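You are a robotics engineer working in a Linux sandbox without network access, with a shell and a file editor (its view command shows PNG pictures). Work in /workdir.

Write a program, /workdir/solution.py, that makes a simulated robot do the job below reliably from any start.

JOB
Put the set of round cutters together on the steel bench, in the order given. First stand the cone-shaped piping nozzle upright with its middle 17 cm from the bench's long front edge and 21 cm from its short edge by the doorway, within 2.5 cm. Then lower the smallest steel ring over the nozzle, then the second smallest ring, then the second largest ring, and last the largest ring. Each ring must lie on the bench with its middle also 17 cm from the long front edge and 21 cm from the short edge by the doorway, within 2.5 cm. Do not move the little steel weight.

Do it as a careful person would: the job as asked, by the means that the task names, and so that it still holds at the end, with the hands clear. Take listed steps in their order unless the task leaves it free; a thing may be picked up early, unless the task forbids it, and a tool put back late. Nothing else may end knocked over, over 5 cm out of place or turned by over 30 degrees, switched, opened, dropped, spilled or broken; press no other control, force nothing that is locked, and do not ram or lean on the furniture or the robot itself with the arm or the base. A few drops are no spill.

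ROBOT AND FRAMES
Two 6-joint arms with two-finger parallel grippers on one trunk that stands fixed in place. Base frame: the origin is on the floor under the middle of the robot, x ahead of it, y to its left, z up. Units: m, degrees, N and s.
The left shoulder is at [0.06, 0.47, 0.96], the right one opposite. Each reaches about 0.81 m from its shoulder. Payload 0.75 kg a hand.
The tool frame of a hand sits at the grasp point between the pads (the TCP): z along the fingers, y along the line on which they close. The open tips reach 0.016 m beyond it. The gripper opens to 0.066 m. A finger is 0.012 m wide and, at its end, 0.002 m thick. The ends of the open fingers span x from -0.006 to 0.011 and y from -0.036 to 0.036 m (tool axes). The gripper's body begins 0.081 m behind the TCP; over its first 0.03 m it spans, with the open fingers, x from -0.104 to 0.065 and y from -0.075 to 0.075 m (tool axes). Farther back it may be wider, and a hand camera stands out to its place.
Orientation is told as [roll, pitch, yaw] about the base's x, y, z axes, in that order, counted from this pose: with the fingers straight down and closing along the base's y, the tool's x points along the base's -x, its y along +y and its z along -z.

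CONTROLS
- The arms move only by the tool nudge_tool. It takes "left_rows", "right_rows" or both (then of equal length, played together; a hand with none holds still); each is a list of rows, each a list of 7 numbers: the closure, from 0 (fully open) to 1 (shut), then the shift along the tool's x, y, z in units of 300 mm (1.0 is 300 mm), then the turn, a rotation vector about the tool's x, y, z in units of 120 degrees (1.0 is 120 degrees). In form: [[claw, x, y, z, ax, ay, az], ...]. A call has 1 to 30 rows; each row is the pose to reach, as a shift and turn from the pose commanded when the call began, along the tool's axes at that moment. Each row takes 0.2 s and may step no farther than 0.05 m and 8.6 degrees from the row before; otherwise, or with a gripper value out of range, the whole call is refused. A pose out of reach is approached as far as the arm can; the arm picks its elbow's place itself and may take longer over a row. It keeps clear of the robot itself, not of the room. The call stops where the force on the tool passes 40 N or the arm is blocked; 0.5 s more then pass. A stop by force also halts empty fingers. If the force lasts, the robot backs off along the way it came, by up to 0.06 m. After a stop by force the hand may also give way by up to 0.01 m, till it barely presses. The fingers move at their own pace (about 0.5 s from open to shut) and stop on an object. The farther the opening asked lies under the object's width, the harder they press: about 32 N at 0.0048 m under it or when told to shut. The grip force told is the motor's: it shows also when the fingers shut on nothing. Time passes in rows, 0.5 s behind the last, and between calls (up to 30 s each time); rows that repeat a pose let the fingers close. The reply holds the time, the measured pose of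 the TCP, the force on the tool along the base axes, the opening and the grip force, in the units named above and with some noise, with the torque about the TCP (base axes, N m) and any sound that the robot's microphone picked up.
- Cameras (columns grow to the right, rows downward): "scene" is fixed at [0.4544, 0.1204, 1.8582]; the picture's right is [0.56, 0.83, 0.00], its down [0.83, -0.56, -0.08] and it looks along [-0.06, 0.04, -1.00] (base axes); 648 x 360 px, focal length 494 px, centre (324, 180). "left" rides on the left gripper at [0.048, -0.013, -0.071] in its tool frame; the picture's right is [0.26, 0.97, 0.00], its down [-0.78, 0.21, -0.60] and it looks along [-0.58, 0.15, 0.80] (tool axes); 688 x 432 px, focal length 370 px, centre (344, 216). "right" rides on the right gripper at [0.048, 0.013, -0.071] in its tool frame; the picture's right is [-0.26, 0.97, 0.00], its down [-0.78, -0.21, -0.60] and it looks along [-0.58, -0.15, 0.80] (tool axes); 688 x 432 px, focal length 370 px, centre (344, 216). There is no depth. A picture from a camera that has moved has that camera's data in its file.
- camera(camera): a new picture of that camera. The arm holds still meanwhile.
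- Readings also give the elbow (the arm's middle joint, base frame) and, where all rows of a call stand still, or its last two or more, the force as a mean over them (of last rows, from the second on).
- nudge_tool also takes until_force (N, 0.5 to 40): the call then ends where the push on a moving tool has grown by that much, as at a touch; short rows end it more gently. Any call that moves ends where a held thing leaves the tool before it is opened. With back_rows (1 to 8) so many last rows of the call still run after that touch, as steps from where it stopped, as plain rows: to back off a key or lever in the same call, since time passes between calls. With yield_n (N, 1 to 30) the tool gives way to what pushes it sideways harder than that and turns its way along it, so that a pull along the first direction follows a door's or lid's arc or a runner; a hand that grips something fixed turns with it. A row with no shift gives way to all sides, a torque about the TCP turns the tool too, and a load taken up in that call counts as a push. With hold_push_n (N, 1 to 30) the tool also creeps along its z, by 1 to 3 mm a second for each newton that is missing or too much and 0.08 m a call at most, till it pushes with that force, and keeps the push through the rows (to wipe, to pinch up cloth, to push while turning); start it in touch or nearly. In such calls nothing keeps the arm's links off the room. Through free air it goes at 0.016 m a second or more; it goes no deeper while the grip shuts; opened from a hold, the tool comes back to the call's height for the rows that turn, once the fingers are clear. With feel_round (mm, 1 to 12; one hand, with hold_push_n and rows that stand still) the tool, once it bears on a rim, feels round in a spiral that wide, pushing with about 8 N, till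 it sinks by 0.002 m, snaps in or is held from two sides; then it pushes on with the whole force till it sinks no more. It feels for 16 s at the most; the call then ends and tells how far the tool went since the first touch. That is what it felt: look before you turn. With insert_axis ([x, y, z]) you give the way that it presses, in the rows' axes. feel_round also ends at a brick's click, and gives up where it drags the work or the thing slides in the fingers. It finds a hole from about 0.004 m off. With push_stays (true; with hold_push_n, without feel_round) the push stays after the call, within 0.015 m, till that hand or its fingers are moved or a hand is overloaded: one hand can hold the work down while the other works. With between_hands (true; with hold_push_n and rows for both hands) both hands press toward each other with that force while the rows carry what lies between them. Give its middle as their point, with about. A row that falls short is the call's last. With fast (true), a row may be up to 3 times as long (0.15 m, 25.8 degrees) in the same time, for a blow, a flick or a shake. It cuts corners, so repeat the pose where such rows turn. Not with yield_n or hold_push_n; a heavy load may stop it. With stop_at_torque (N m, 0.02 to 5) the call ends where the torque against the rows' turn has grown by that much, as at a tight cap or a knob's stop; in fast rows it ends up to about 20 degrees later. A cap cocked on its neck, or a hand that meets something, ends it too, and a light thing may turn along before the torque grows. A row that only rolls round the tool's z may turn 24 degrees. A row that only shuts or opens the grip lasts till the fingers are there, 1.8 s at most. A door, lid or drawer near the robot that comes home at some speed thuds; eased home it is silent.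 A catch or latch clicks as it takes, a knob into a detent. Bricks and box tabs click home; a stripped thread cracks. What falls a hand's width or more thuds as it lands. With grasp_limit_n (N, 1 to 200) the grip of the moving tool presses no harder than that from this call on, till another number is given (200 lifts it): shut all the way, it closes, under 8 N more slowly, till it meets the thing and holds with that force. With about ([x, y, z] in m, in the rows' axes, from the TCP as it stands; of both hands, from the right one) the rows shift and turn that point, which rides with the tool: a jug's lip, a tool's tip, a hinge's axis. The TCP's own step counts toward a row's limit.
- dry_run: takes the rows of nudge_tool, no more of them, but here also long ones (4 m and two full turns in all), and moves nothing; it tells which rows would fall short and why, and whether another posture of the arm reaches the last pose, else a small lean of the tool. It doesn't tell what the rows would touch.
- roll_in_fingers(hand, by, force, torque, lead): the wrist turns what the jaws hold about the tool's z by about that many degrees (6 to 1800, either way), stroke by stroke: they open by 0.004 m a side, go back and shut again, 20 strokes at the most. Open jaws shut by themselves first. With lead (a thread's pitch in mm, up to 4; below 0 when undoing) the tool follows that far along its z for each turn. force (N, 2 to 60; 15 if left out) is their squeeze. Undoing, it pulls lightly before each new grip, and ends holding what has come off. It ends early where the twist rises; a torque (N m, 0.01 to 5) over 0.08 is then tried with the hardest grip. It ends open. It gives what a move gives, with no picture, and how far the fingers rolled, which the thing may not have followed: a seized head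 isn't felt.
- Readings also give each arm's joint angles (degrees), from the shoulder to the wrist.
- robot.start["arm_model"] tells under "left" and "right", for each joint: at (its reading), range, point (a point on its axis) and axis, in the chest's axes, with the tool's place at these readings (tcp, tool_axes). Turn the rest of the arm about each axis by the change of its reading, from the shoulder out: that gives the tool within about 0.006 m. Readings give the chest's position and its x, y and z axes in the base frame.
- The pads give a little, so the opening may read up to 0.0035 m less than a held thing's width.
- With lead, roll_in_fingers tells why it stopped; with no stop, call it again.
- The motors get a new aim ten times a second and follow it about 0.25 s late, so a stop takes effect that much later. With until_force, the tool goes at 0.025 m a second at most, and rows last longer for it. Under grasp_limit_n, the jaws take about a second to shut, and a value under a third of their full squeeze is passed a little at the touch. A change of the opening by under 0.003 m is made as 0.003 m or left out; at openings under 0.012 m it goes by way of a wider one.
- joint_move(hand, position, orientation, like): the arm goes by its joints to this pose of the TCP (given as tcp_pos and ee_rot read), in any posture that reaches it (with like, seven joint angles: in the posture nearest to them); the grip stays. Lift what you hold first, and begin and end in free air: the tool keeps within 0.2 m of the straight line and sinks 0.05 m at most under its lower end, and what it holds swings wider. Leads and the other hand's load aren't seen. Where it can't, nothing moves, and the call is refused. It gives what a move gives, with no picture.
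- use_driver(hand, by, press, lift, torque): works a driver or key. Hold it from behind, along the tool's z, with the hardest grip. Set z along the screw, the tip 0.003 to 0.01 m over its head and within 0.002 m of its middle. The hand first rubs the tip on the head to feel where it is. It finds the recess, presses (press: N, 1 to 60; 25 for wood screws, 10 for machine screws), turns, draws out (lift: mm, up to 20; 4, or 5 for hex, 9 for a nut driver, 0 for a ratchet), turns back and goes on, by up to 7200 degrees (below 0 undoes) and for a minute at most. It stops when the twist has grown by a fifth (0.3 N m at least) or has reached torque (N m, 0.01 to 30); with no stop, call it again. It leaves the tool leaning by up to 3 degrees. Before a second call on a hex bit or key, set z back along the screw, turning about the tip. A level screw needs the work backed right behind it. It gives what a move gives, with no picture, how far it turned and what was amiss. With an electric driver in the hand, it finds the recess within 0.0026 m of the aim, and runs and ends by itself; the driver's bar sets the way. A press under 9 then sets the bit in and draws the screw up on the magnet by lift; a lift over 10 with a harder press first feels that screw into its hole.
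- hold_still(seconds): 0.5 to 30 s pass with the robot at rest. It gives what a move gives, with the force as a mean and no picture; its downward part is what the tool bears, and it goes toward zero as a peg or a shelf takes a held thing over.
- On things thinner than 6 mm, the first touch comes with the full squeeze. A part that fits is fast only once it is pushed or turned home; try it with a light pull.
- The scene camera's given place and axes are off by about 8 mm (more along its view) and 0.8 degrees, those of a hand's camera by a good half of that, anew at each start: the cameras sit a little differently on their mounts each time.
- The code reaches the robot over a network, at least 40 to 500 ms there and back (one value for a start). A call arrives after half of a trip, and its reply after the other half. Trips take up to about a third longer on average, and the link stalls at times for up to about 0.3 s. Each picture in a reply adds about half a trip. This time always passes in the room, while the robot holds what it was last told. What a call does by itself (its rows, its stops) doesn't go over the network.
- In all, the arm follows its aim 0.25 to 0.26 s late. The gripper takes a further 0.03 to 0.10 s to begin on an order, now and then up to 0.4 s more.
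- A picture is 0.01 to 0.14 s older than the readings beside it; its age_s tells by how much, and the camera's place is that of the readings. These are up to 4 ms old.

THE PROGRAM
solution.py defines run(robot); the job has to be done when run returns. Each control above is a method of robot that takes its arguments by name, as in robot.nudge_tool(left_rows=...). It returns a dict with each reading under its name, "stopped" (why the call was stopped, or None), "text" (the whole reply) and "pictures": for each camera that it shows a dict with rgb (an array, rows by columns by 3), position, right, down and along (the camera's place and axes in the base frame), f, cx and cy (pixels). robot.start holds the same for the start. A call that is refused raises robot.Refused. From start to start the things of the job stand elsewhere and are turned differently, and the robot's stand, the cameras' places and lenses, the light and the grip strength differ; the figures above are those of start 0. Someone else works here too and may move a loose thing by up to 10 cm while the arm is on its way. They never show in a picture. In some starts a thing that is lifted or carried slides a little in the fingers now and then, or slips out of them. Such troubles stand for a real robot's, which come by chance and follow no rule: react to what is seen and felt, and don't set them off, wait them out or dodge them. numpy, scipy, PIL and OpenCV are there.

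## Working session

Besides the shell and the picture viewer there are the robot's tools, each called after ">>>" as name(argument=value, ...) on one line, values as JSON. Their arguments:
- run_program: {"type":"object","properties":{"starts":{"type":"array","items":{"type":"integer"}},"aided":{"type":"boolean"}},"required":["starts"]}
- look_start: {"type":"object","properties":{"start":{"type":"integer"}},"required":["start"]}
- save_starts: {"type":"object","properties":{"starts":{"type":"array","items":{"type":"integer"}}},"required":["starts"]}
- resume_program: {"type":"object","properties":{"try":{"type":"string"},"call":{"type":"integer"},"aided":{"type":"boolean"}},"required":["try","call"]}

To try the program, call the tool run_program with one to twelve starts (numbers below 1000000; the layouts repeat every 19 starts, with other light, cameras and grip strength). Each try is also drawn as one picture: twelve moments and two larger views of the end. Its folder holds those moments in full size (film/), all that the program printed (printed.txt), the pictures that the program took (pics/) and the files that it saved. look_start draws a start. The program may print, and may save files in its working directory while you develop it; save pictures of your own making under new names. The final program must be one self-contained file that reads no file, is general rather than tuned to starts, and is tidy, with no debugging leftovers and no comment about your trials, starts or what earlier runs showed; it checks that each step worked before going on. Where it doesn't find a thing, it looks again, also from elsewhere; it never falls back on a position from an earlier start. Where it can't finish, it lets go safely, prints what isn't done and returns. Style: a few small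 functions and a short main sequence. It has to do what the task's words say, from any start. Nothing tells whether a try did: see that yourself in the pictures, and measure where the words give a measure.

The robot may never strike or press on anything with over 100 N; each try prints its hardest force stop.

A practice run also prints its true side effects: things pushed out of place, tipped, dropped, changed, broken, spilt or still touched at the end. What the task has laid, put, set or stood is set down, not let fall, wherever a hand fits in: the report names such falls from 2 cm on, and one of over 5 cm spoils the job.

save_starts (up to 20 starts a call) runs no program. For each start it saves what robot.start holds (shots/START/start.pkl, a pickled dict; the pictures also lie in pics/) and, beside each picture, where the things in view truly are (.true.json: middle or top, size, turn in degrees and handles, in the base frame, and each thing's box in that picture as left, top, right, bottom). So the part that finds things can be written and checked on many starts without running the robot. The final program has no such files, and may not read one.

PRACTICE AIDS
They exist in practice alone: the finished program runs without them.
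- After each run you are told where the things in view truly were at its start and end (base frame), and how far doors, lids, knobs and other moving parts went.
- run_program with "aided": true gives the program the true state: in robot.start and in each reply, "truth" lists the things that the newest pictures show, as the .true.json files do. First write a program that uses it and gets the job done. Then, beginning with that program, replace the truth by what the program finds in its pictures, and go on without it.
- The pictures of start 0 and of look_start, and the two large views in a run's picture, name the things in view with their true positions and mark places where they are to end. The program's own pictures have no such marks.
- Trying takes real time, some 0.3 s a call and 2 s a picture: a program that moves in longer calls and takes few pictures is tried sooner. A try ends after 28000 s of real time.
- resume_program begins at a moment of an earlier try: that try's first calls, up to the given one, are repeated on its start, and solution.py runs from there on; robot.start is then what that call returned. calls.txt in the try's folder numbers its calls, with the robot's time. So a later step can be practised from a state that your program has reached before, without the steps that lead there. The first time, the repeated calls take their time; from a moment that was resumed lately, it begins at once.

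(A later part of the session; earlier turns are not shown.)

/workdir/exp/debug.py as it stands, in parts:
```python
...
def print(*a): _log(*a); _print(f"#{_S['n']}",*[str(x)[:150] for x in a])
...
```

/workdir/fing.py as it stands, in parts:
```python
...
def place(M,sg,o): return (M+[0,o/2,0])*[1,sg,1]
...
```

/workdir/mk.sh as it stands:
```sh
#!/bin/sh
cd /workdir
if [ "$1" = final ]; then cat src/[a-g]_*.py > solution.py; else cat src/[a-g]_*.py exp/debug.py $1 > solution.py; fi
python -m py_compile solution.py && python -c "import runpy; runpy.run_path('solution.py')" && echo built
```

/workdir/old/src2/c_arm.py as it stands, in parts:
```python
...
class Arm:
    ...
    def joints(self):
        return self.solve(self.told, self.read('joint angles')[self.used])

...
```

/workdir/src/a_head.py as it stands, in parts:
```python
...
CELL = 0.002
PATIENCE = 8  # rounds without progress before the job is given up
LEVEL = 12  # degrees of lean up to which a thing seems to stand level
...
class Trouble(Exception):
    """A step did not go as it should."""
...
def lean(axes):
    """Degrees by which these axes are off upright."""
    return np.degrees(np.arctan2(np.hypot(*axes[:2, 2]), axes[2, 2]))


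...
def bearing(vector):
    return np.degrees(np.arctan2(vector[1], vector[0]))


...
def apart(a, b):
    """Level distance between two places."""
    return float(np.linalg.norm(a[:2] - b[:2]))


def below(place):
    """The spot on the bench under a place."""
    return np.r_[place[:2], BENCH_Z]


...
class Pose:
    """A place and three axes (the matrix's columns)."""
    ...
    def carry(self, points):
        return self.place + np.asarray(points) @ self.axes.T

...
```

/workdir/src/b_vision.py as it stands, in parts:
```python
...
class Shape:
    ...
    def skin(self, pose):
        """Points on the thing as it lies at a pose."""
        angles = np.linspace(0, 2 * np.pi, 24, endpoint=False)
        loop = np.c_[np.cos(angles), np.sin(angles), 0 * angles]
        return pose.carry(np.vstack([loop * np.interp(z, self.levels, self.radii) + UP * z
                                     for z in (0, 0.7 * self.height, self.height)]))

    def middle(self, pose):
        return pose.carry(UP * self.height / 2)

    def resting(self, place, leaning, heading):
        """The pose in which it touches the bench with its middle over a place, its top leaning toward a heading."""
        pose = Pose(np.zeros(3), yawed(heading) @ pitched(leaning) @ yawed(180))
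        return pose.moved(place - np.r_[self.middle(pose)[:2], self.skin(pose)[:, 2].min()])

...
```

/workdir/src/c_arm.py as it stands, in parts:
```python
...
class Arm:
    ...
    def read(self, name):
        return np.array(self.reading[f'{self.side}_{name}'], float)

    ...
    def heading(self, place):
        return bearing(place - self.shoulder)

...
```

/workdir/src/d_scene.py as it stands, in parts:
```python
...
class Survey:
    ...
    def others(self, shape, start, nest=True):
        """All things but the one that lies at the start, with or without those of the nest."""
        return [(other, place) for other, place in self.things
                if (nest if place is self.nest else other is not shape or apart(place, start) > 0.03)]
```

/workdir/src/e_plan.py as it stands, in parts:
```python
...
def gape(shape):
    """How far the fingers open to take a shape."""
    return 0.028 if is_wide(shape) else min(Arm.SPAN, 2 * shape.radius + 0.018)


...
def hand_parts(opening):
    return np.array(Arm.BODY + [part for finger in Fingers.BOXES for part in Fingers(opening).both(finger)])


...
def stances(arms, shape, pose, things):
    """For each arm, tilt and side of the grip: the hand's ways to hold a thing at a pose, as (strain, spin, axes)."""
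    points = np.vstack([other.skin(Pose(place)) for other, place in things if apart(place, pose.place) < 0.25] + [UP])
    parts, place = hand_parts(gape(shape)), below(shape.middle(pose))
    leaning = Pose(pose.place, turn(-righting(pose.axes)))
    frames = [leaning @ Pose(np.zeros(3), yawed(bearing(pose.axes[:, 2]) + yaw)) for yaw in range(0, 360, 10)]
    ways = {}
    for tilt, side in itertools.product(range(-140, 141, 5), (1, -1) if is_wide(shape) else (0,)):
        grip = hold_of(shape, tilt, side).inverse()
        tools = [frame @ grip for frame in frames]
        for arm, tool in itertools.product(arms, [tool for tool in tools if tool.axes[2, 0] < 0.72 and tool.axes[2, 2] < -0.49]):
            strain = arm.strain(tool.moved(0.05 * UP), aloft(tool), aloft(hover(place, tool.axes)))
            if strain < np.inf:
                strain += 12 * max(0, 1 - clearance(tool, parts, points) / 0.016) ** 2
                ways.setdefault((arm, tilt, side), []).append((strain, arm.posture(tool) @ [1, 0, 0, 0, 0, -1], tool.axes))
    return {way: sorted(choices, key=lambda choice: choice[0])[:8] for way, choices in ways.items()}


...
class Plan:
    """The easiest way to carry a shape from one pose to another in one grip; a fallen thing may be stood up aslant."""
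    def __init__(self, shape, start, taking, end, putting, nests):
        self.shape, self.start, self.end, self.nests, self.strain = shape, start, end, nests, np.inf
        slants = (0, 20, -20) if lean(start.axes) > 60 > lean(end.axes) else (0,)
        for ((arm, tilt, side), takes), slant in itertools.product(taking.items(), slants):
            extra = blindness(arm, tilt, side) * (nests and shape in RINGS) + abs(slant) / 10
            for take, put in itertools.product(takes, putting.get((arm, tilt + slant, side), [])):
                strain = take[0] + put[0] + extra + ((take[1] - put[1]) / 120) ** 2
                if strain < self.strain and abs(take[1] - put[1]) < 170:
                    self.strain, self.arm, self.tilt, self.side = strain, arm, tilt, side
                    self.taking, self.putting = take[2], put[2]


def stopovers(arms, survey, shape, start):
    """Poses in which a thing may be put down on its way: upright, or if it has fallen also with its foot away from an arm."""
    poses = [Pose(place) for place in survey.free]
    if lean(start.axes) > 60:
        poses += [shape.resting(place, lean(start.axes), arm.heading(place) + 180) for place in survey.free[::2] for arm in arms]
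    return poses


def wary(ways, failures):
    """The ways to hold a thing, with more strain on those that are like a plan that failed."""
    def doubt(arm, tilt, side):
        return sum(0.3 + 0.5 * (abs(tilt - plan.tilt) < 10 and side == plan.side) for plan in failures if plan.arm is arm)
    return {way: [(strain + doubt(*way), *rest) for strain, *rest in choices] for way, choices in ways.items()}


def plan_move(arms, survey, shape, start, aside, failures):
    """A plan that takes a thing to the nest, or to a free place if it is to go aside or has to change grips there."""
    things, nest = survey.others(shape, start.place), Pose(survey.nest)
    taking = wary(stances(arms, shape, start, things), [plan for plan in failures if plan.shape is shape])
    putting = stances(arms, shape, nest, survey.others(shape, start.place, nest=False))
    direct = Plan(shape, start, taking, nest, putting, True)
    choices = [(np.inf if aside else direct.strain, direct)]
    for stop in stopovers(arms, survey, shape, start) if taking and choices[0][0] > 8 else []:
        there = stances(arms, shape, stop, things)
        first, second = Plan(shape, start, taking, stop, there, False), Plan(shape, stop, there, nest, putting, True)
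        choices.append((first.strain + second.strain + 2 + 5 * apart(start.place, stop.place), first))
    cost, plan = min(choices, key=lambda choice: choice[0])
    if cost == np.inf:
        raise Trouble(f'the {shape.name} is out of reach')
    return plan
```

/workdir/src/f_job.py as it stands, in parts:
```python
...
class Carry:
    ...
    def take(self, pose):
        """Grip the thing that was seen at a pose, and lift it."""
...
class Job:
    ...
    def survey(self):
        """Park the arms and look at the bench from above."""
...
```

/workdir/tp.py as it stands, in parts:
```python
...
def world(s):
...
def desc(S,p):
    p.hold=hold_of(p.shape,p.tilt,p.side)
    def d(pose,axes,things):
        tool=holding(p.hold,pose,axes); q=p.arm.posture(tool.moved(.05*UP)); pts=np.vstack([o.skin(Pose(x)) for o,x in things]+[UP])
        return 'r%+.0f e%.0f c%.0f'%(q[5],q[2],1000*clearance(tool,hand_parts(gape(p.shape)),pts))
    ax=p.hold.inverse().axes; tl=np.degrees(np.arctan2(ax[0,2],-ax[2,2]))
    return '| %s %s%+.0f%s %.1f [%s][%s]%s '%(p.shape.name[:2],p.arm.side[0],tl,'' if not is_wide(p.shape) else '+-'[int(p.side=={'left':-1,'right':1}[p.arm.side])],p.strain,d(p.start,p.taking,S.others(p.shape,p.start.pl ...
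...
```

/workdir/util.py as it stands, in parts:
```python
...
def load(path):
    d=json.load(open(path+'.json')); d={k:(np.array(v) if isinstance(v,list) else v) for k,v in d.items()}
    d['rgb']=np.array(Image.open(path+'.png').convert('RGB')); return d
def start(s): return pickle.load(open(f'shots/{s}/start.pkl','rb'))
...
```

```bash
cd /workdir && python - <<'E'
def sub(f,a,b):
    s=open(f).read(); assert s.count(a)==1,(f,a,s.count(a)); open(f,'w').write(s.replace(a,b))
f='src/e_plan.py'
s=open(f).read()
i=s.index('def stopovers'); j=s.index('def wary')
s=s[:i]+'''def stopovers(survey, shape, start):
    """Poses in which a thing may be put down on its way: upright, or if it has fallen also lying another way."""
    poses = [Pose(place) for place in survey.free]
    if lean(start.axes) > 60:
        places = [below(shape.middle(start))] + sorted(survey.free, key=lambda place: place[0])[:6:2]
        poses += [shape.resting(place, lean(start.axes), heading) for place in places for heading in range(0, 360, 40)]
    return poses


'''+s[j:]
i=s.index('def plan_move')
s=s[:i]+'''def plan_move(arms, survey, shape, start, aside, failures):
    """A plan that takes a thing to the nest, or to a free place if it is to go aside or has to change grips there."""
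    things, nest = survey.others(shape, start.place), Pose(survey.nest)
    taking = wary(stances(arms, shape, start, things), [plan for plan in failures if plan.shape is shape])
    putting = stances(arms, shape, nest, survey.others(shape, start.place, nest=False))
    direct = Plan(shape, start, taking, nest, putting, True)
    choices = [(np.inf if aside else direct.strain, direct)]
    if taking and choices[0][0] > 8:
        stops = [(stop, stances(arms, shape, stop, things)) for stop in stopovers(survey, shape, start)]
        rest = [Plan(shape, *stop, nest, putting, True).strain for stop in stops]
        hops = np.array([[Plan(shape, *stop, *other, False).effort if other is not stop else 0 for other in stops] for stop in stops])
        for _ in range(2 * bool(stops)):
            rest = (hops + rest).min(1)
        firsts = [Plan(shape, start, taking, *stop, False) for stop in stops]
        choices += [(first.effort + more, first) for first, more in zip(firsts, rest)]
    cost, plan = min(choices, key=lambda choice: choice[0])
    if cost == np.inf:
        raise Trouble(f'the {shape.name} is out of reach')
    return plan
'''
open(f,'w').write(s)
sub(f,'''                    self.taking, self.putting = take[2], put[2]
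''','''                    self.taking, self.putting = take[2], put[2]
        self.effort = self.strain + 2 + 5 * apart(start.place, end.place)
''')
sub(f,'range(-140, 141, 5)','range(-155, 156, 5)')
sub(f,'''        tools = [frame @ grip for frame in frames]
        for arm, tool in itertools.product(arms, [tool for tool in tools if tool.axes[2, 0] < 0.72 and tool.axes[2, 2] < -0.49]):
''','''        tools = [tool for tool in (frame @ grip for frame in frames)
                 if tool.axes[2, 0] < 0.72 and tool.axes[2, 2] < -0.49 and tool.carry(parts)[..., 2].min() > floor]
        for arm, tool in itertools.product(arms, tools):
''')
sub(f,'''    parts, place = hand_parts(gape(shape)), below(shape.middle(pose))
''','''    parts, place, floor = hand_parts(gape(shape)), below(shape.middle(pose)), shape.skin(pose)[:, 2].min() - 0.006
''')
E
cat > tp3.py <<'E'
from tp import *
def one(a):
    s,k=a; rng=np.random.default_rng(100*s+k)
    arms,S,pl,upd=world(s); t=time.time()
    p0=pl[NOZZLE].copy()
    while True:
        x=(S.goal if k%2 else p0+(S.goal-p0)*rng.uniform())+np.r_[rng.normal(size=2)*.04,0]
        if all(apart(x,pl[r])>r.radius+.022 for r in RINGS): break
    pose=NOZZLE.resting(x,101,rng.uniform(0,360)); out=f'{s:2d}/{k} reach {[round(apart(x,a.shoulder),2) for a in arms]} foot {[round((bearing(pose.axes[:,2])-a.heading(x))%360-180) for a in arms]}'
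    for n in range(5):
        pl[NOZZLE]=below(NOZZLE.middle(pose)); upd()
        try: p=plan_move(arms,S,NOZZLE,pose,False,[])
        except Trouble as e: out+=' FAIL'; break
        out+=desc(S,p); pose=p.end
        if p.nests: break
    return out+' %.0fs'%(time.time()-t)
if __name__=='__main__':
    from multiprocessing import Pool
    with Pool(2) as p:
        for o in p.imap(one,[(s,k) for k in eval(sys.argv[1]) for s in (eval(sys.argv[2]) if sys.argv[2:] else range(19))]): print(o,flush=True)
E
export OMP_NUM_THREADS=1 OPENBLAS_NUM_THREADS=1; timeout 570 python tp3.py "[0,1]"
```

```text
 0/0 reach [0.5, 0.84] foot [-146, 128]| no l+105 2.0 [r-35 e59 c13][r+104 e72 c13] STAGE101 | no l-55 6.0 [r-111 e81 c11][r-151 e86 c15]  14s
 1/0 reach [0.5, 0.82] foot [-135, 138]| no l-110 1.7 [r+131 e63 c13][r+60 e79 c13] STAGE101 | no l-55 6.2 [r+110 e98 c11][r+149 e86 c14]  12s
 2/0 reach [0.67, 0.61] foot [-66, -161]| no r+125 3.6 [r-24 e41 c12][r-24 e53 c10] STAGE101 | no l-60 7.0 [r+79 e85 c11][r+158 e39 c5]  11s
 3/0 reach [0.42, 0.82] foot [-60, -153]| no l-60 8.3 [r+99 e95 c11][r-72 e67 c10]  14s
 4/0 reach [0.57, 0.68] foot [1, -95]| no l-60 7.7 [r-3 e79 c11][r-140 e32 c12]  1s
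 5/0 reach [0.83, 0.8] foot [-31, -102] FAIL 1s
 6/0 reach [0.71, 0.69] foot [-179, 96]| no l+150 6.7 [r-2 e41 c11][r+105 e72 c11] STAGE101 | no r-60 9.6 [r+0 e53 c11][r+118 e36 c5]  21s
 7/0 reach [0.52, 0.91] foot [4, -73]| no l-60 6.7 [r-12 e93 c11][r-92 e73 c12] W33  1s
 8/0 reach [0.46, 0.84] foot [-126, 146]| no l+100 2.2 [r-53 e65 c13][r+92 e66 c13] STAGE101 | no l-60 6.0 [r-110 e68 c11][r-144 e91 c13]  11s
 9/0 reach [0.74, 0.55] foot [-67, -160]| no r+110 1.9 [r-22 e45 c13][r-112 e92 c13] STAGE101 | no r-55 6.2 [r+117 e102 c11][r+66 e73 c2]  14s
10/0 reach [0.5, 0.9] foot [-86, -165]| no l+65 9.3 [r-76 e55 c11][r+67 e74 c8]  11s
11/0 reach [0.54, 0.89] foot [-156, 126]| no l+110 4.5 [r-26 e48 c13][r-122 e58 c8] STAGE101 | no l-55 6.5 [r+100 e71 c11][r+152 e56 c8]  9s
12/0 reach [0.51, 0.75] foot [-77, -171]| no l-50 7.8 [r+106 e63 c10][r+105 e68 c19]  1s
13/0 reach [0.79, 0.38] foot [-89, 170]| no r+100 3.6 [r+4 e88 c9][r+87 e102 c13] STAGE101 | no r-55 5.8 [r-128 e101 c11][r-60 e77 c12]  16s
14/0 reach [0.78, 0.85] foot [-149, 141] FAIL 1s
15/0 reach [0.43, 1.09] foot [28, -31]| no l+60 16.9 [r+107 e109 c0][r+35 e102 c22] W-9  15s
16/0 reach [0.54, 0.88] foot [135, 56]| no l+110 1.7 [r+48 e48 c13][r+99 e62 c13] STAGE101 | no l+75 6.8 [r+79 e66 c11][r+94 e59 c13]  10s
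17/0 reach [0.45, 0.8] foot [-47, -141]| no l-55 7.6 [r+96 e100 c11][r+150 e72 c7]  1s
18/0 reach [0.5, 0.85] foot [26, -58]| no l-60 6.2 [r-60 e92 c11][r-141 e74 c13]  1s
 0/1 reach [0.51, 0.8] foot [-96, 175]| no l+65 11.2 [r-62 e57 c6][r+44 e93 c15]  11s
 1/1 reach [0.52, 0.8] foot [-43, -130]| no l-55 9.3 [r+92 e91 c7][r+149 e86 c14]  10s
 2/1 reach [0.74, 0.61] foot [46, -42]| no r-55 6.2 [r+73 e58 c11][r+105 e55 c21]  1s
 3/1 reach [0.51, 0.71] foot [-103, 158]| no l+75 19.7 [r-62 e55 c0][r+112 e77 c13]  14s
 4/1 reach [0.65, 0.55] foot [-103, 153]| no r+115 6.8 [r+28 e59 c6][r+24 e36 c12] STAGE101 | no l+70 8.3 [r-81 e56 c11][r+61 e36 c16]  21s
 5/1 reach [0.72, 0.63] foot [19, -69]| no r-55 20.0 [r+92 e34 c0][r+147 e34 c13]  9s
 6/1 reach [0.69, 0.66] foot [107, 18]| no r+65 10.6 [r+149 e35 c6][r+21 e54 c13] STAGE0 | no r+35 2.3 [r+15 e42 c18][r+48 e38 c16]  10s
 7/1 reach [0.57, 0.68] foot [-163, 100]| no l+115 13.9 [r-17 e47 c0][r-124 e79 c12] STAGE101 | no l-55 6.4 [r+109 e100 c11][r+95 e69 c10]  14s
 8/1 reach [0.51, 0.73] foot [-51, -148]| no l-50 7.7 [r+99 e86 c11][r+89 e56 c14]  1s
 9/1 reach [0.79, 0.38] foot [13, -88]| no r-125 5.9 [r+69 e87 c7][r+34 e104 c11] STAGE101 | no r-60 6.4 [r+102 e131 c11][r+69 e79 c3]  15s
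10/1 reach [0.6, 0.78] foot [-78, -163]| no l+65 13.0 [r-85 e35 c6][r+67 e74 c8]  10s
11/1 reach [0.65, 0.72] foot [153, 67]| no l-130 16.5 [r-144 e38 c0][r-78 e52 c11] STAGE101 | no l+75 8.9 [r+76 e49 c11][r+86 e50 c13]  14s
12/1 reach [0.57, 0.77] foot [-55, -142]| no l-50 7.8 [r+92 e64 c10][r+105 e68 c19]  1s
13/1 reach [0.86, 0.41] foot [-48, -136]| no r-100 1.0 [r+136 e83 c13][r+68 e102 c13] STAGE101 | no r-60 7.1 [r+112 e113 c11][r+81 e99 c11]  15s
14/1 reach [0.64, 0.66] foot [-57, -150]| no l-50 8.4 [r+79 e31 c11][r+119 e73 c22] STAGE0 | no r+35 4.4 [r+14 e54 c17][r+57 e28 c14]  11s
15/1 reach [0.46, 0.9] foot [-26, -106]| no l-60 6.3 [r+64 e102 c11][r+134 e103 c13]  1s
16/1 reach [0.49, 0.81] foot [70, -20]| no l-100 0.7 [r-70 e59 c13][r-42 e59 c13] STAGE101 | no l+75 6.8 [r+119 e82 c11][r+94 e59 c13]  10s
17/1 reach [0.57, 0.78] foot [98, 11]| no l+105 4.3 [r+85 e37 c9][r+87 e70 c13] STAGE101 | no l+75 6.7 [r+70 e67 c11][r+97 e57 c13]  10s
18/1 reach [0.59, 0.78] foot [-95, -180]| no l+100 7.9 [r-86 e24 c9][r-108 e67 c13] STAGE101 | no l-55 6.2 [r+106 e80 c11][r+159 e70 c13]  10s
```

```bash
cd /workdir && sed -i 's/^PATIENCE = 8 /PATIENCE = 12 /' src/a_head.py && cat > exp/resume.py <<'E'

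_run1=_run
def _run(robot):
    st=pickle.load(open(f'/workdir/shots/{START}/start.pkl','rb')); cur=dict(robot.start); cur.pop('pictures',None)
    class R:
        start={**st}
        def __getattr__(s,k): return getattr(robot,k)
    r=R(); init=Job.__init__
    def __init__(self,rb):
        init(self,rb); R.start={**st,**cur}
        for a in self.arms: a.reading=R.start; a.aim=a.told
        SETUP(self)
    Job.__init__=__init__
    _run1(r)
E
cat > exp/until.py <<'E'

_step=Job.step
class _End(BaseException): pass
def step(self):
    if len(self.placed)>=UNTIL:
        self.survey(); raise _End
    _step(self)
Job.step=step
_run2=_run
def _run(robot):
    try: _run2(robot)
    except _End: print('UNTIL reached')
E
cat > /tmp/x.py <<'E'
START=24; UNTIL=1
def SETUP(j): j.last[NOZZLE]=Pose([.5842,-.0859,.9])
E
./mk.sh "exp/resume.py exp/until.py /tmp/x.py"
```

```text
built
```

>>> resume_program(try="026_start24", call=160, aided=true)

```text
start 24: the program ran to its end; ended at 987 s after 215 calls; force stops 1, the hardest at 40 N; side effects: none; picture: runs/033_start24/film.png
truly, at the start (base frame, m): star piping nozzle middle [0.685, 0.11, 0.921], turned 120.0 degrees; pastry ring middle [0.636, -0.023, 0.915], turned 1.0 degrees; pastry ring middle [0.484, -0.066, 0.915], turned 164.0 degrees; pastry ring middle [0.528, -0.146, 0.915], turned -45.0 degrees; pastry ring middle [0.44, -0.15, 0.915], turned -45.0 degrees; bench scraper middle [0.646, -0.178, 0.911], turned -55.0 degrees
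truly, at the end (base frame, m): star piping nozzle middle [0.589, -0.079, 0.921], turned -178.0 degrees; pastry ring middle [0.545, -0.24, 0.915], turned 35.0 degrees; pastry ring middle [0.469, -0.068, 0.915], turned 164.0 degrees; pastry ring middle [0.528, -0.147, 0.915], turned -45.0 degrees; pastry ring middle [0.44, -0.15, 0.915], turned -45.0 degrees
#3 PLAN nozzle r +35/0 s1.4
#5 PLAN nozzle r +150/0 s24.3 ASIDE lean 100>100
#27 PLAN nozzle r +40/0 s2.1
#29 PLAN nozzle r +135/0 s20.1 ASIDE lean 101>101
#51 PLAN nozzle r +35/0 s2.0
#53 PLAN nozzle r +140/0 s21.7 ASIDE lean 100>100
#74 PLAN nozzle r +35/0 s1.8
#76 PLAN nozzle l -50/0 s19.1 ASIDE lean 100>0
#101 PLAN nozzle l +40/0 s1.8 ASIDE
#113 Trouble: the left arm stopped in row 5 (left hand): the held thing left the tool; the commanded pose is now the measured one
#116 PLAN nozzle r +50/0 s14.2
#118 PLAN nozzle r -55/0 s28.9 lean 104>0
#137 Trouble: the right arm stopped in row 24 (right hand): the held thing left the tool; the commanded pose is now the measured one
#141 PLAN nozzle r +35/0 s2.3
#143 PLAN nozzle l +155/0 s21.4 ASIDE lean 103>103
#167 PLAN nozzle r +40/0 s2.4
#169 PLAN nozzle r -60/0 s12.8 ASIDE lean 101>0
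#189 Trouble: the right arm stopped in row 24 (right hand): the force on the tool passed its limit at 40 N (the readings are from after the stop); the comm
#193 PLAN nozzle r +35/0 s2.6
#215 UNTIL reached
#215 real 3380 pics 32
```

```bash
cd /workdir && cut -c1-170 runs/033_start24/log.txt | grep -v "lookalike\|park z\|joint_move"
```

```text
SURVEY goal [582.1 -85.9] nest off [0. 0.] {'64': [524, -156], '74': [436, -160], '54': [480, -74], '44': [540, -250]} [[710, 130]] t 1231 call 3
PLAN nozzle r +35/0 s1.4
    [584.2 -85.9 900. ] [582.1 -85.9] offset [0. 0. 0.] twist [0. 0. 0.]
 #4 r inspect z85 err [-1.6  1.7 -6.3] 1.0 F [-18   1  -1] o66.0
   pic0 nozzle sup 0.39 share 0.68 d [-41.8 -35.3 -15.9] [  0.5   1.1 -55.5] lean 1 inspect
   pic0 nozzle sup 0.76 share 1.00 d [47.3 65.6 -6.4] [18.8  4.7 27.5] lean 100 seek
   pic0 nozzle sup 0.70 share 1.00 d [44.7 77.3 -8.2] [15.1 12.8  6. ] lean 103 seek
   pic0 nozzle sup 0.72 share 1.00 d [35.2 82.3 -6.6] [-13.6 -20.6  -3.9] lean 101 seek
   pic0 nozzle sup 0.65 share 1.00 d [26.1 84.6 -5.4] [-14.8 -12.3 -19.8] lean 113 seek
PLAN nozzle r +150/0 s24.3 ASIDE lean 100>100
    [610.8 -20.3 905.9] [532.4 -24.3] offset [0. 0. 0.] twist [0. 0. 0.]
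 #6 r inspect z85 err [-0.4  1.  -2.1] 0.5 F [-21   0   0] o66.0
   pic1 nozzle sup 0.74 share 1.00 d [-3.2  3.5 -0.9] [-3.  -1.9  1.4] lean 100 inspect
 #9 r take z41 err [-1.2  1.7  0.3] 0.3 F [-25  -2  -1] o42.1
 #10 r take z31 err [ 0.2  0.6 -1.9] 0.4 F [-28  -1  -1] o42.1
   pic2 nozzle sup 0.66 share 1.00 d [-5.6 -2.4  3.4] [ 2.1  1.3 -1.4] lean 100 take
 #12 r take z15 err [-2.6 -0.5  0.9] 0.4 F [-27   0   2] o42.1
 #13 r take z15 err [-0.4 -0.3  0.9] 0.4 F [-30  -3   1] o41.9
 #15 r take z56 err [-1.  -0.2  2.2] 0.3 F [-1  0 -9] o16.9
 #16 r set_down z60 err [-0.9 -0.1  1.7] 0.7 F [-13   3   1] o16.9
   pic3 nozzle sup 0.73 share 0.78 d [-5.1  1.1  0. ] [ 0.3  2.4 -1.7] lean 100 check
   pic3 nozzle sup 0.74 share 0.81 d [-3.4  4.4 -1. ] [ 1.3  5.6 -1. ] lean 100 check
 #18 r set_down z37 err [-1.4  1.8 -2.5] 0.6 F [3 0 5] o16.9
 #19 r set_down z37 err [-0.4 -0.1 -2.7] 0.5 F [-11   2   2] o16.9
 #20 r sink z29 err [-0.8 -0.9 -0.2] 0.3 F [0 0 5] o16.9
 #21 r sink z24 err [ 0.5 -0.6 -0.4] 0.2 F [ 4 -2  5] o16.9
 #22 r sink z18 err [ 1.9 -0.7  4.4] 1.0 F [-16   3   6] o16.9
 #24 r let_go z55 err [-1.1  0.8 -1.2] 0.8 F [25 -2 -3] o42.1
SURVEY goal [582.1 -85.9] nest off [0. 0.] {'64': [524, -156], '54': [464, -78], '74': [436, -160], '44': [540, -250]} [[710, 130]] t 1491 call 27
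PLAN nozzle r +40/0 s2.1
    [537.7  -3.4 900. ] [582.1 -85.9] offset [0. 0. 0.] twist [0. 0. 0.]
 #28 r inspect z85 err [-1.3 -0.9 -5.3] 0.6 F [-17   0  -1] o66.0
   pic4 nozzle sup 0.29 share 0.86 d [-18.  -37.6 -11.1] [  0.9  -0.8 -29.5] lean 1 inspect
   pic4 nozzle sup 0.78 share 1.00 d [ 5.5 -9.5 -4.4] [ 5.9 15.9  9.4] lean 102 seek
   pic4 nozzle sup 0.79 share 1.00 d [-4.9 -6.9 -4.4] [  2.9  16.8 -19.3] lean 101 seek
PLAN nozzle r +135/0 s20.1 ASIDE lean 101>101
    [532.8 -30.9 907.9] [535.  -31.4] offset [0. 0. 0.] twist [0. 0. 0.]
 #30 r inspect z85 err [-2.  -1.4 -0.8] 0.5 F [-22   2  -3] o66.0
   pic5 nozzle sup 0.80 share 1.00 d [ 0.1 -2.5  2.1] [-1.7  2.8 -0.8] lean 103 inspect
 #33 r take z54 err [ 0.3 -1.4 -0.4] 0.3 F [-26   3  -3] o41.6
 #34 r take z41 err [ 1.1 -0.9  1.1] 0.4 F [-22   2  -1] o41.6
   pic6 nozzle sup 0.75 share 1.00 d [ 0.   3.3 -1.2] [ 1.2 -1.3  1.9] lean 101 take
 #36 r take z16 err [-0.6  0.2  0.9] 0.0 F [-28   2  -1] o41.6
 #38 r take z56 err [-0.7  0.1 -0.3] 0.4 F [-1  0 -9] o16.6
 #39 r set_down z60 err [-0.3  0.6  0.3] 0.1 F [-32   5  -6] o16.6
   pic7 nozzle sup 0.68 share 0.79 d [-0.9  3.7 -2.2] [-4.2  4.4  1.6] lean 107 check
   pic7 nozzle sup 0.68 share 0.81 d [-2.5  2.9 -1.2] [ -4.7  -4.1 -11.2] lean 105 check
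 #41 r set_down z39 err [-1.5 -0.2 -0.1] 0.2 F [34 -4  0] o16.6
 #42 r sink z34 err [ 0.4 -0.9 -1.8] 0.2 F [-22   4  -1] o16.6
 #43 r sink z27 err [-0.9 -0.5 -1.4] 0.3 F [10 -3  4] o16.6
 #44 r sink z21 err [ 0.1 -0.4  1.8] 0.4 F [ 5 -1  6] o16.6
 #45 r sink z18 err [-0.   1.4 -0.8] 0.5 F [-22   3   3] o16.6
 #46 r sink z12 err [2.  1.3 4.4] 0.9 F [17 -4 12] o16.6
 #48 r let_go z55 err [-1.4  1.5 -1.1] 0.6 F [27 -2 -2] o41.6
SURVEY goal [582.1 -85.9] nest off [0. 0.] {'64': [524, -156], '54': [464, -78], '74': [436, -160], '44': [540, -250]} [[708, 130]] t 1704 call 51
PLAN nozzle r +35/0 s2.0
    [538.   -9.8 900. ] [582.1 -85.9] offset [0. 0. 0.] twist [0. 0. 0.]
 #52 r inspect z85 err [-2.2 -0.1 -5.8] 0.6 F [-18   0  -1] o65.8
   pic8 nozzle sup 0.35 share 0.88 d [-35.8 -43.7  -0.4] [  2.2  -0.8 -32.5] lean 2 inspect
   pic8 nozzle sup 0.79 share 1.00 d [ 6.4 -7.9 -3.9] [ 7.5 14.7 11.5] lean 100 seek
   pic8 nozzle sup 0.79 share 1.00 d [-3.8 -5.1 -4. ] [  3.5  16.3 -18.1] lean 100 seek
PLAN nozzle r +140/0 s21.7 ASIDE lean 100>100
    [534.3 -35.5 908.3] [536.1 -35.9] offset [0. 0. 0.] twist [0. 0. 0.]
 #54 r inspect z85 err [-0.4 -1.4  0.2] 0.6 F [-21   3  -2] o65.8
   pic9 nozzle sup 0.79 share 1.00 d [-1.9 -3.4  3.2] [-2.5  5.4  0.6] lean 103 inspect
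 #57 r take z57 err [-1.3 -1.3 -0.9] 0.5 F [-26   3  -2] o42.1
 #58 r take z45 err [-0.1  0.  -0.7] 0.4 F [-25   3  -1] o42.1
   pic10 nozzle sup 0.74 share 1.00 d [ 0.7  5.6 -2.6] [-1.8 -1.6 -1.1] lean 105 take
 #60 r take z18 err [ 0.4 -1.8  0.2] 0.2 F [-32   5  -2] o42.1
 #62 r take z57 err [1.  0.4 2.3] 0.6 F [11 -2  6] o17.4
 #63 r set_down z61 err [-0.1 -0.1  0.6] 0.4 F [-33   7  -5] o17.4
   pic11 nozzle sup 0.69 share 0.84 d [0.6 0.3 0.3] [-3.1 -2.8  1.5] lean 104 check
   pic11 nozzle sup 0.66 share 0.85 d [0.7 1.1 0.1] [-9.6 -1.6 -1.8] lean 111 check
 #65 r set_down z38 err [-0.   0.2 -0.4] 0.4 F [37 -5  0] o17.4
 #66 r sink z32 err [-0.1 -0.3 -2.2] 0.2 F [-2  1  3] o17.4
 #67 r sink z25 err [ 0.   0.  -0.3] 0.2 F [5 0 6] o17.4
 #68 r sink z20 err [ 0.  -0.7 -1.4] 0.2 F [-28   7   1] o17.4
 #69 r sink z13 err [1.  0.  3.1] 0.6 F [ 8 -3 10] o17.4
 #71 r let_go z54 err [-0.2 -0.9 -0.9] 0.3 F [31 -5 -1] o42.4
SURVEY goal [582.1 -85.9] nest off [0. 0.] {'64': [524, -156], '54': [464, -76], '74': [436, -160], '44': [540, -250]} [[710, 130]] t 1885 call 74
PLAN nozzle r +35/0 s1.8
    [540.1 -14.6 900. ] [582.1 -85.9] offset [0. 0. 0.] twist [0. 0. 0.]
 #75 r inspect z85 err [-3.1 -0.7 -6.9] 0.7 F [-19   0  -2] o66.0
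   pic12 nozzle sup 0.39 share 0.86 d [-39.8 -43.7   0.3] [ 2.1  3.4 -1.4] lean 4 inspect
   pic12 nozzle sup 0.83 share 1.00 d [ 8.1 -5.7 -3.8] [ 7.  15.3 16. ] lean 100 seek
   pic12 nozzle sup 0.83 share 1.00 d [-2.1 -2.8 -3.9] [  2.7  16.7 -13.8] lean 100 seek
   pic12 nozzle sup 0.79 share 1.00 d [-9.8 -4.8 -6.3] [ -0.   19.  -40.9] lean 97 seek
PLAN nozzle l -50/0 s19.1 ASIDE lean 100>0
    [538.  -38.  908.4] [566.  56.] offset [0. 0. 0.] twist [0. 0. 0.]
 #77 l inspect z85 err [-0.3  2.2 -7.4] 0.8 F [-26  -5  -3] o65.8
   pic13 nozzle sup 0.72 share 1.00 d [ -1.3  -0.3 -12.6] [ 2.  -0.3  4.1] lean 98 inspect
 #80 l take z36 err [-2.   0.2 -1. ] 0.3 F [-27  -4  -1] o42.1
 #81 l take z27 err [ 0.1  0.7 -2.5] 0.5 F [-28  -4   0] o42.1
   pic14 nozzle sup 0.63 share 1.00 d [-1.  -1.3  4.7] [-0.6 -1.6  0.2] lean 98 take
 #83 l take z12 err [0.2 2.7 1.8] 0.4 F [-31  -5   1] o42.1
 #84 l take z12 err [ 0.7 -0.   1.7] 0.3 F [-24  -4   1] o41.9
 #86 l take z52 err [-1.  -1.   2.2] 0.6 F [-5  0 -8] o19.0
 #88 l set_down z64 err [0.  0.4 2.8] 0.3 F [28 -1  3] o19.0
   pic15 nozzle sup 0.70 share 0.79 d [-0.5 -0.4 -0.3] [-0.6  0.3 -0.1] lean 19 check
   pic15 nozzle sup 0.71 share 0.79 d [-0.5 -0.4 -0.3] [-0.7  0.3 -0.6] lean 19 check
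 #90 l set_down z40 err [-0.7 -0.9  1.3] 0.1 F [ 7 -1  6] o19.0
 #91 l sink z36 err [-0.5 -0.  -1.8] 0.1 F [ 8 -1  6] o19.0
 #92 l sink z29 err [ 0.1 -0.   0.4] 0.1 F [ 6 -2  7] o19.0
 #93 l sink z25 err [-0.3  0.2 -2. ] 0.2 F [15 -2  8] o19.0
 #94 l sink z18 err [1.2 0.6 4. ] 0.7 F [16 -1 11] o19.0
 #96 l let_go z65 err [-0.5 -0.5  2.9] 0.2 F [27 -1  1] o42.1
SURVEY goal [582.1 -85.9] nest off [0. 0.] {'64': [524, -156], '54': [464, -78], '74': [436, -160], '44': [540, -250]} [[564, 52], [710, 130]] t 2172 call 101
PLAN nozzle l +40/0 s1.8 ASIDE
    [564.  52. 900.] [536.  -4.] offset [0. 0. 0.] twist [0. 0. 0.]
 #102 l inspect z85 err [-2.   1.4 -4.9] 0.8 F [-17   1  -2] o66.0
   pic16 nozzle sup 0.75 share 1.00 d [ 2.6  4.7 -2. ] [ 1.8 -1.6 27. ] lean 2 inspect
 #105 l take z63 err [-1.6  0.9  0.3] 0.4 F [-20   1  -2] o42.1
 #106 l take z51 err [ 0.1  0.4 -1.5] 0.2 F [-21   1   0] o42.1
   pic17 nozzle sup 0.67 share 1.00 d [-0.5  0.5 -0. ] [ 0.1  0.3 -0.2] lean 0 take
 #108 l take z28 err [-1.  -0.2 -1. ] 0.1 F [-22  -2  -1] o42.1
   STOP in move stopped in row 5 (left hand): the held thing left the tool; the commanded pose is now the measured one [-3.   4.1 -1.6]
 #112 l let_go z111 err [ 0.6 -0.7 -1.7] 0.2 F [23  0  1] o42.4
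Trouble: the left arm stopped in row 5 (left hand): the held thing left the tool; the commanded pose is now the measured one
SURVEY goal [582.1 -85.9] nest off [0. 0.] {'64': [524, -156], '54': [464, -76], '74': [436, -160], '44': [540, -252]} [[710, 130]] t 2324 call 116
PLAN nozzle r +50/0 s14.2
    [562.4  53.9 900. ] [582.1 -85.9] offset [ 1.1  1.8 -1.4] twist [0. 0. 0.]
 #117 r inspect z84 err [  0.9   3.5 -10.7] 1.1 F [-19  -1   0] o66.0
   pic18 nozzle sup 0.29 share 1.00 d [ 31.4 -13.5   3.4] [ -1.3   2.2 -12.8] lean 3 inspect
   pic18 nozzle sup 0.79 share 1.00 d [  7.2 -60.8  -6.3] [12.4 34.8 32.2] lean 103 seek
   pic18 nozzle sup 0.80 share 1.00 d [ 17.6 -63.2  -6.4] [  2.3 -13.4  -6. ] lean 104 seek
   pic18 nozzle sup 0.72 share 1.00 d [ 25.1 -60.5  -4.6] [ 14.6 -11.4 -26. ] lean 111 seek
PLAN nozzle r -55/0 s28.9 lean 104>0
    [580.   11.2 906. ] [582.1 -85.9] offset [ 1.1  1.8 -1.4] twist [0. 0. 0.]
 #119 r inspect z84 err [ 3.1  2.8 -5.4] 0.5 F [-22   3  -2] o66.0
   pic19 nozzle sup 0.86 share 1.00 d [1.1 3.2 1.7] [-2.4  1.4 -2.9] lean 101 inspect
 #122 r take z47 err [ 0.7  1.3 -4.6] 0.4 F [-25   2   0] o42.1
 #123 r take z37 err [ 1.1  0.8 -3.9] 0.4 F [-28   4   0] o42.1
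   pic20 nozzle sup 0.84 share 1.00 d [ 0.7 -1.6  0.6] [-0.6 -0.2 -0.2] lean 101 take
 #125 r take z18 err [ 1.7 -2.9  1.7] 0.3 F [-29   2   2] o42.4
 #126 r take z18 err [ 1.6 -2.2  1.7] 0.5 F [33 -8  2] o41.6
 #127 r take z18 err [ 0.9 -1.4  1.5] 0.3 F [13 -4 -2] o41.6
 #129 r take z59 err [ 2.4 -0.7 -3.1] 0.5 F [-4  1 -8] o19.5
 #131 r set_down z59 err [40.6 62.  -7.5] 95.7 F [-9  1  3] o19.5
   pic21 nozzle sup 0.74 share 0.85 d [-6.1 -1.2 -3.1] [-2.5  1.1  3.5] lean 80 check
   pic21 nozzle sup 0.75 share 0.83 d [-7.1 -2.  -1.6] [-1.4  1.9  4.7] lean 82 check
   STOP in move stopped in row 24 (right hand): the held thing left the tool; the commanded pose is now the measured one [-9.  -8.  -2.6]
 #136 r let_go z76 err [-1.   0.8 -4.7] 0.4 F [32  0  1] o42.1
Trouble: the right arm stopped in row 24 (right hand): the held thing left the tool; the commanded pose is now the measured one
SURVEY goal [582.1 -85.9] nest off [0. 0.] {'64': [524, -156], '54': [464, -76], '74': [436, -160], '44': [540, -250]} [[710, 130]] t 2586 call 141
PLAN nozzle r +35/0 s2.3
    [568.3 -44.9 900. ] [582.1 -85.9] offset [ 1.1  1.8 -1.4] twist [0. 0. 0.]
 #142 r inspect z84 err [-1.3  5.  -5.5] 0.9 F [-17  -2  -1] o66.0
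   pic22 nozzle sup 0.25 share 1.00 d [-26.4   5.6 -12.9] [ -1.7  -0.1 -26.5] lean 2 inspect
   pic22 nozzle sup 0.77 share 1.00 d [ 0.3 16.8 -1.4] [ 10.8   0.1 -27.3] lean 103 seek
   pic22 nozzle sup 0.78 share 1.00 d [-9.5 -0.7 -1.8] [ 9.  -5.5 32. ] lean 103 seek
   pic22 nozzle sup 0.78 share 1.00 d [-2.1  6.7 -1.7] [10.  -3.   2.2] lean 103 seek
PLAN nozzle l +155/0 s21.4 ASIDE lean 103>103
    [548.4 -27.9 910.7] [563.3 -16.6] offset [ 1.1  1.8 -1.4] twist [-2.3 -0.5  0. ]
 #144 l inspect z84 err [-1.9 -1.5 -6.2] 0.9 F [-20   0   0] o66.0
   pic23 nozzle sup 0.66 share 1.00 d [-5.3 -6.9  4.9] [-3.7 -2.3  2.6] lean 99 inspect
 #147 l take z47 err [-2.  -1.1 -1.5] 0.4 F [-23   2   0] o42.1
 #148 l take z39 err [0.7 1.4 3.8] 0.3 F [-27   4   1] o42.1
   pic24 nozzle sup 0.69 share 1.00 d [ 0.6  0.6 -1.5] [ 0.9 -0.4 -0.2] lean 99 take
 #150 l take z20 err [ 1.6 -8.3 12.9] 1.4 F [-34   3   8] o42.1
 #151 l take z20 err [ 0.5 -0.8  4.2] 0.1 F [-6 -1  9] o42.1
 #152 l take z20 err [ 0.3 -0.3  3.5] 0.1 F [-1 -3 10] o42.1
 #153 l take z20 err [ 0.6  1.4 -0.2] 0.3 F [ 1 -3 11] o42.1
 #155 l take z60 err [ -4.1   4.8 -28.6] 4.7 F [-12   0 -19] o16.6
 #156 l set_down z58 err [-0.8  1.1 -0.4] 0.4 F [-32  -6  -3] o16.6
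   pic25 nozzle sup 0.63 share 0.80 d [ 3.  -1.9 -1. ] [ 2.7 -1.9  6.2] lean 104 check
   pic25 nozzle sup 0.61 share 0.81 d [ 4.2 -4.2 -2.1] [ 1.8 -2.2  5.7] lean 103 check
 #158 l set_down z36 err [-0.1 -1.1  0.4] 0.2 F [-32  -7  -1] o16.6
 #159 l sink z31 err [ 0.2  0.2 -0.4] 0.1 F [7 1 6] o16.6
 #160 l sink z26 err [0.5 1.5 1.7] 0.2 F [-9 -3 -8] o16.6
 #161 l sink z22 err [1.2 1.1 5. ] 0.6 F [39  7 -2] o16.6
 #163 l let_go z58 err [-1.7 -3.   3.3] 0.7 F [28  3 -2] o41.6
SURVEY goal [582.1 -85.9] nest off [0. 0.] {'64': [524, -156], '54': [464, -78], '74': [436, -160], '44': [540, -250]} [[710, 128]] t 2870 call 167
PLAN nozzle r +40/0 s2.4
    [568.2 -37.5 900. ] [582.1 -85.9] offset [ 1.1  1.8 -1.4] twist [0. 0. 0.]
 #168 r inspect z84 err [-1.2 -1.1 -5. ] 0.7 F [-18   0  -1] o66.0
   pic26 nozzle sup 0.26 share 1.00 d [  7.8 -17.2  -3.2] [-4.  -2.3 23.9] lean 5 inspect
   pic26 nozzle sup 0.68 share 1.00 d [31.2  0.7 -5. ] [ 7.5  6.6 19.3] lean 101 seek
   pic26 nozzle sup 0.67 share 1.00 d [38.4 -6.9 -4.9] [  5.7   8.6 -10.6] lean 101 seek
PLAN nozzle r -60/0 s12.8 ASIDE lean 101>0
    [616.9 -26.6 907.5] [536.  -4.] offset [ 1.1  1.8 -1.4] twist [0. 0. 0.]
 #170 r inspect z84 err [-1.1 -1.   0.1] 0.3 F [-14   0   0] o66.0
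   pic27 nozzle sup 0.70 share 1.00 d [ 1.1  6.2 -1. ] [4.7 2.5 1.7] lean 102 inspect
 #173 r take z46 err [-2.2 -0.2  0.6] 0.3 F [-24   1  -1] o42.1
 #174 r take z35 err [ 0.6 -0.2 -0.5] 0.2 F [-27   0  -2] o42.1
   pic28 nozzle sup 0.69 share 1.00 d [-2.  -1.2  2.3] [-3.1 -1.6 -1.5] lean 101 take
 #176 r take z15 err [ 0.5 -0.2  2.1] 0.2 F [-31   0   0] o42.1
 #178 r take z56 err [ 0.4 -1.   0.8] 0.3 F [-2  1 -8] o18.7
   STOP in move stopped in row 24 (right hand): the force on the tool passed its limit at 40 N (the readings are from after the stop); the commanded pose is now the measu
 #181 r put_away z41 err [ 1.1 -3.  -0.7] 0.4 F [-6  0  3] o17.7
 #182 r sink z35 err [ 0.1  0.2 -2.6] 0.3 F [5 1 6] o17.7
 #183 r sink z28 err [-0.5  0.6 -0.1] 0.4 F [6 1 5] o17.7
 #184 r sink z22 err [ 0.7 -1.8  2.6] 0.4 F [7 1 7] o17.7
 #185 r sink z20 err [ 1.4 -1.2  1.8] 0.7 F [11  2 11] o17.7
 #186 r sink z17 err [ 1.  -1.1  5. ] 0.7 F [-11  -2   7] o17.7
 #188 r let_go z52 err [ 0.5  0.6 -3.3] 0.3 F [25  2 -2] o41.9
Trouble: the right arm stopped in row 24 (right hand): the force on the tool passed its limit at 40 N (the readings are from after the stop); the commanded pose is now th
SURVEY goal [582.1 -85.9] nest off [0. 0.] {'64': [524, -156], '54': [464, -78], '74': [436, -160], '44': [540, -250]} [[540, -14], [710, 130]] t 3195 call 193
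PLAN nozzle r +35/0 s2.6
    [540. -14. 900.] [582.1 -85.9] offset [ 1.1  1.8 -1.4] twist [0. 0. 0.]
 #194 r inspect z84 err [ 0.   2.7 -5.2] 0.7 F [-18   1  -2] o65.8
   pic29 nozzle sup 0.75 share 1.00 d [ 1.9  4.1 -1.6] [  0.9   1.8 -16. ] lean 2 inspect
 #197 r take z64 err [-2.6  1.5  0.5] 0.2 F [-23   0  -1] o41.9
 #198 r take z52 err [ 0.3 -0.9 -1.2] 0.1 F [-24   0  -2] o41.9
   pic30 nozzle sup 0.80 share 1.00 d [-2.8  3.   0. ] [ 0.3 -0.2  1.2] lean 0 take
 #200 r take z28 err [-0.  -0.6 -1.6] 0.2 F [-26  -1   0] o41.9
 #202 r take z67 err [-1.2  0.9  0.8] 0.5 F [ 0  2 -9] o18.2
 #203 r set_down z67 err [-0.7  0.   1.5] 0.1 F [24 -2  0] o18.2
   pic31 nozzle sup 0.87 share 0.90 d [-0.4  1.7 -0.9] [-1.8  2.9  0. ] lean 4 check
   pic31 nozzle sup 0.87 share 0.90 d [-0.5  1.7 -1. ] [-2.2  3.4  0. ] lean 4 check
 #205 r set_down z44 err [-0.2  0.9  1.9] 0.3 F [29  0  1] o18.2
 #206 r sink z41 err [ 0.2 -0.7  0.7] 0.4 F [4 0 6] o18.2
 #207 r sink z37 err [0.1 0.1 0.5] 0.1 F [ 4 -1  7] o18.2
 #208 r sink z32 err [-0.1  0.6 -0.8] 0.2 F [ 5 -1  6] o18.2
 #209 r sink z26 err [0.2 1.  1. ] 0.2 F [3 0 7] o18.2
 #210 r sink z22 err [2.1 0.8 3.4] 1.1 F [20  0 11] o18.7
 #212 r let_go z61 err [ 1.  -0.1  3.4] 0.4 F [23  1 -2] o41.6
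SURVEY goal [582.1 -85.9] nest off [ 3.9 -2.1] {'64': [524, -156], '54': [464, -78], '74': [436, -160], '44': [540, -250]} [[708, 130]] t 3380 call 215
UNTIL reached
real 3380 pics 32
```

```bash
cd /workdir && python - <<'E'
import pickle,numpy as np
np.set_printoptions(precision=0,suppress=True,linewidth=200)
J=pickle.load(open('runs/033_start24/joints.pkl','rb'))
for j in J:
    if np.abs(j['w']-j['q0']).max()>25 and j['by'] not in('travel',): print(j['side'],j['by'],j['q0'],'->',j['w'],'got',j['q'])
E
python - <<'E'
import pickle
st=pickle.load(open('/workdir/shots/24/start.pkl','rb')); print(st['arm_model']['right']['range'])
E
```

```text
right set_down [ 42.  62.  31. -13.  38.  17.] -> [ 35.  54.  45.  44.  50. -65.] got [ 35.  54.  46.  45.  50. -66.]
left set_down [-35.  66.  24. -43.  63.  78.] -> [-43.  56.  33.  13.  64. 154.] got [-43.  56.  33.  13.  64. 154.]
right set_down [ 34.  65.  24.  35.  56. -64.] -> [  40.   49.   48.  -15.   51. -154.] got [ 35.  73.   4.  22.  74. -82.]
left set_down [-51.  62.  37.  39.  40. -43.] -> [-37.  67.  22. -35.  52.  63.] got [-37.  67.  23. -35.  52.  63.]
right put_away [ 44.  63.  22.  -7.  64. -88.] -> [  50.   55.   43.  -25.   49. -139.] got [  50.   55.   43.  -25.   49. -139.]
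[[-175.0, 175.0], [-104.0, 70.0], [0.0, 0.0], [2.0, 178.0], [-175.0, 175.0], [-105.0, 126.0], [-175.0, 175.0]]
```

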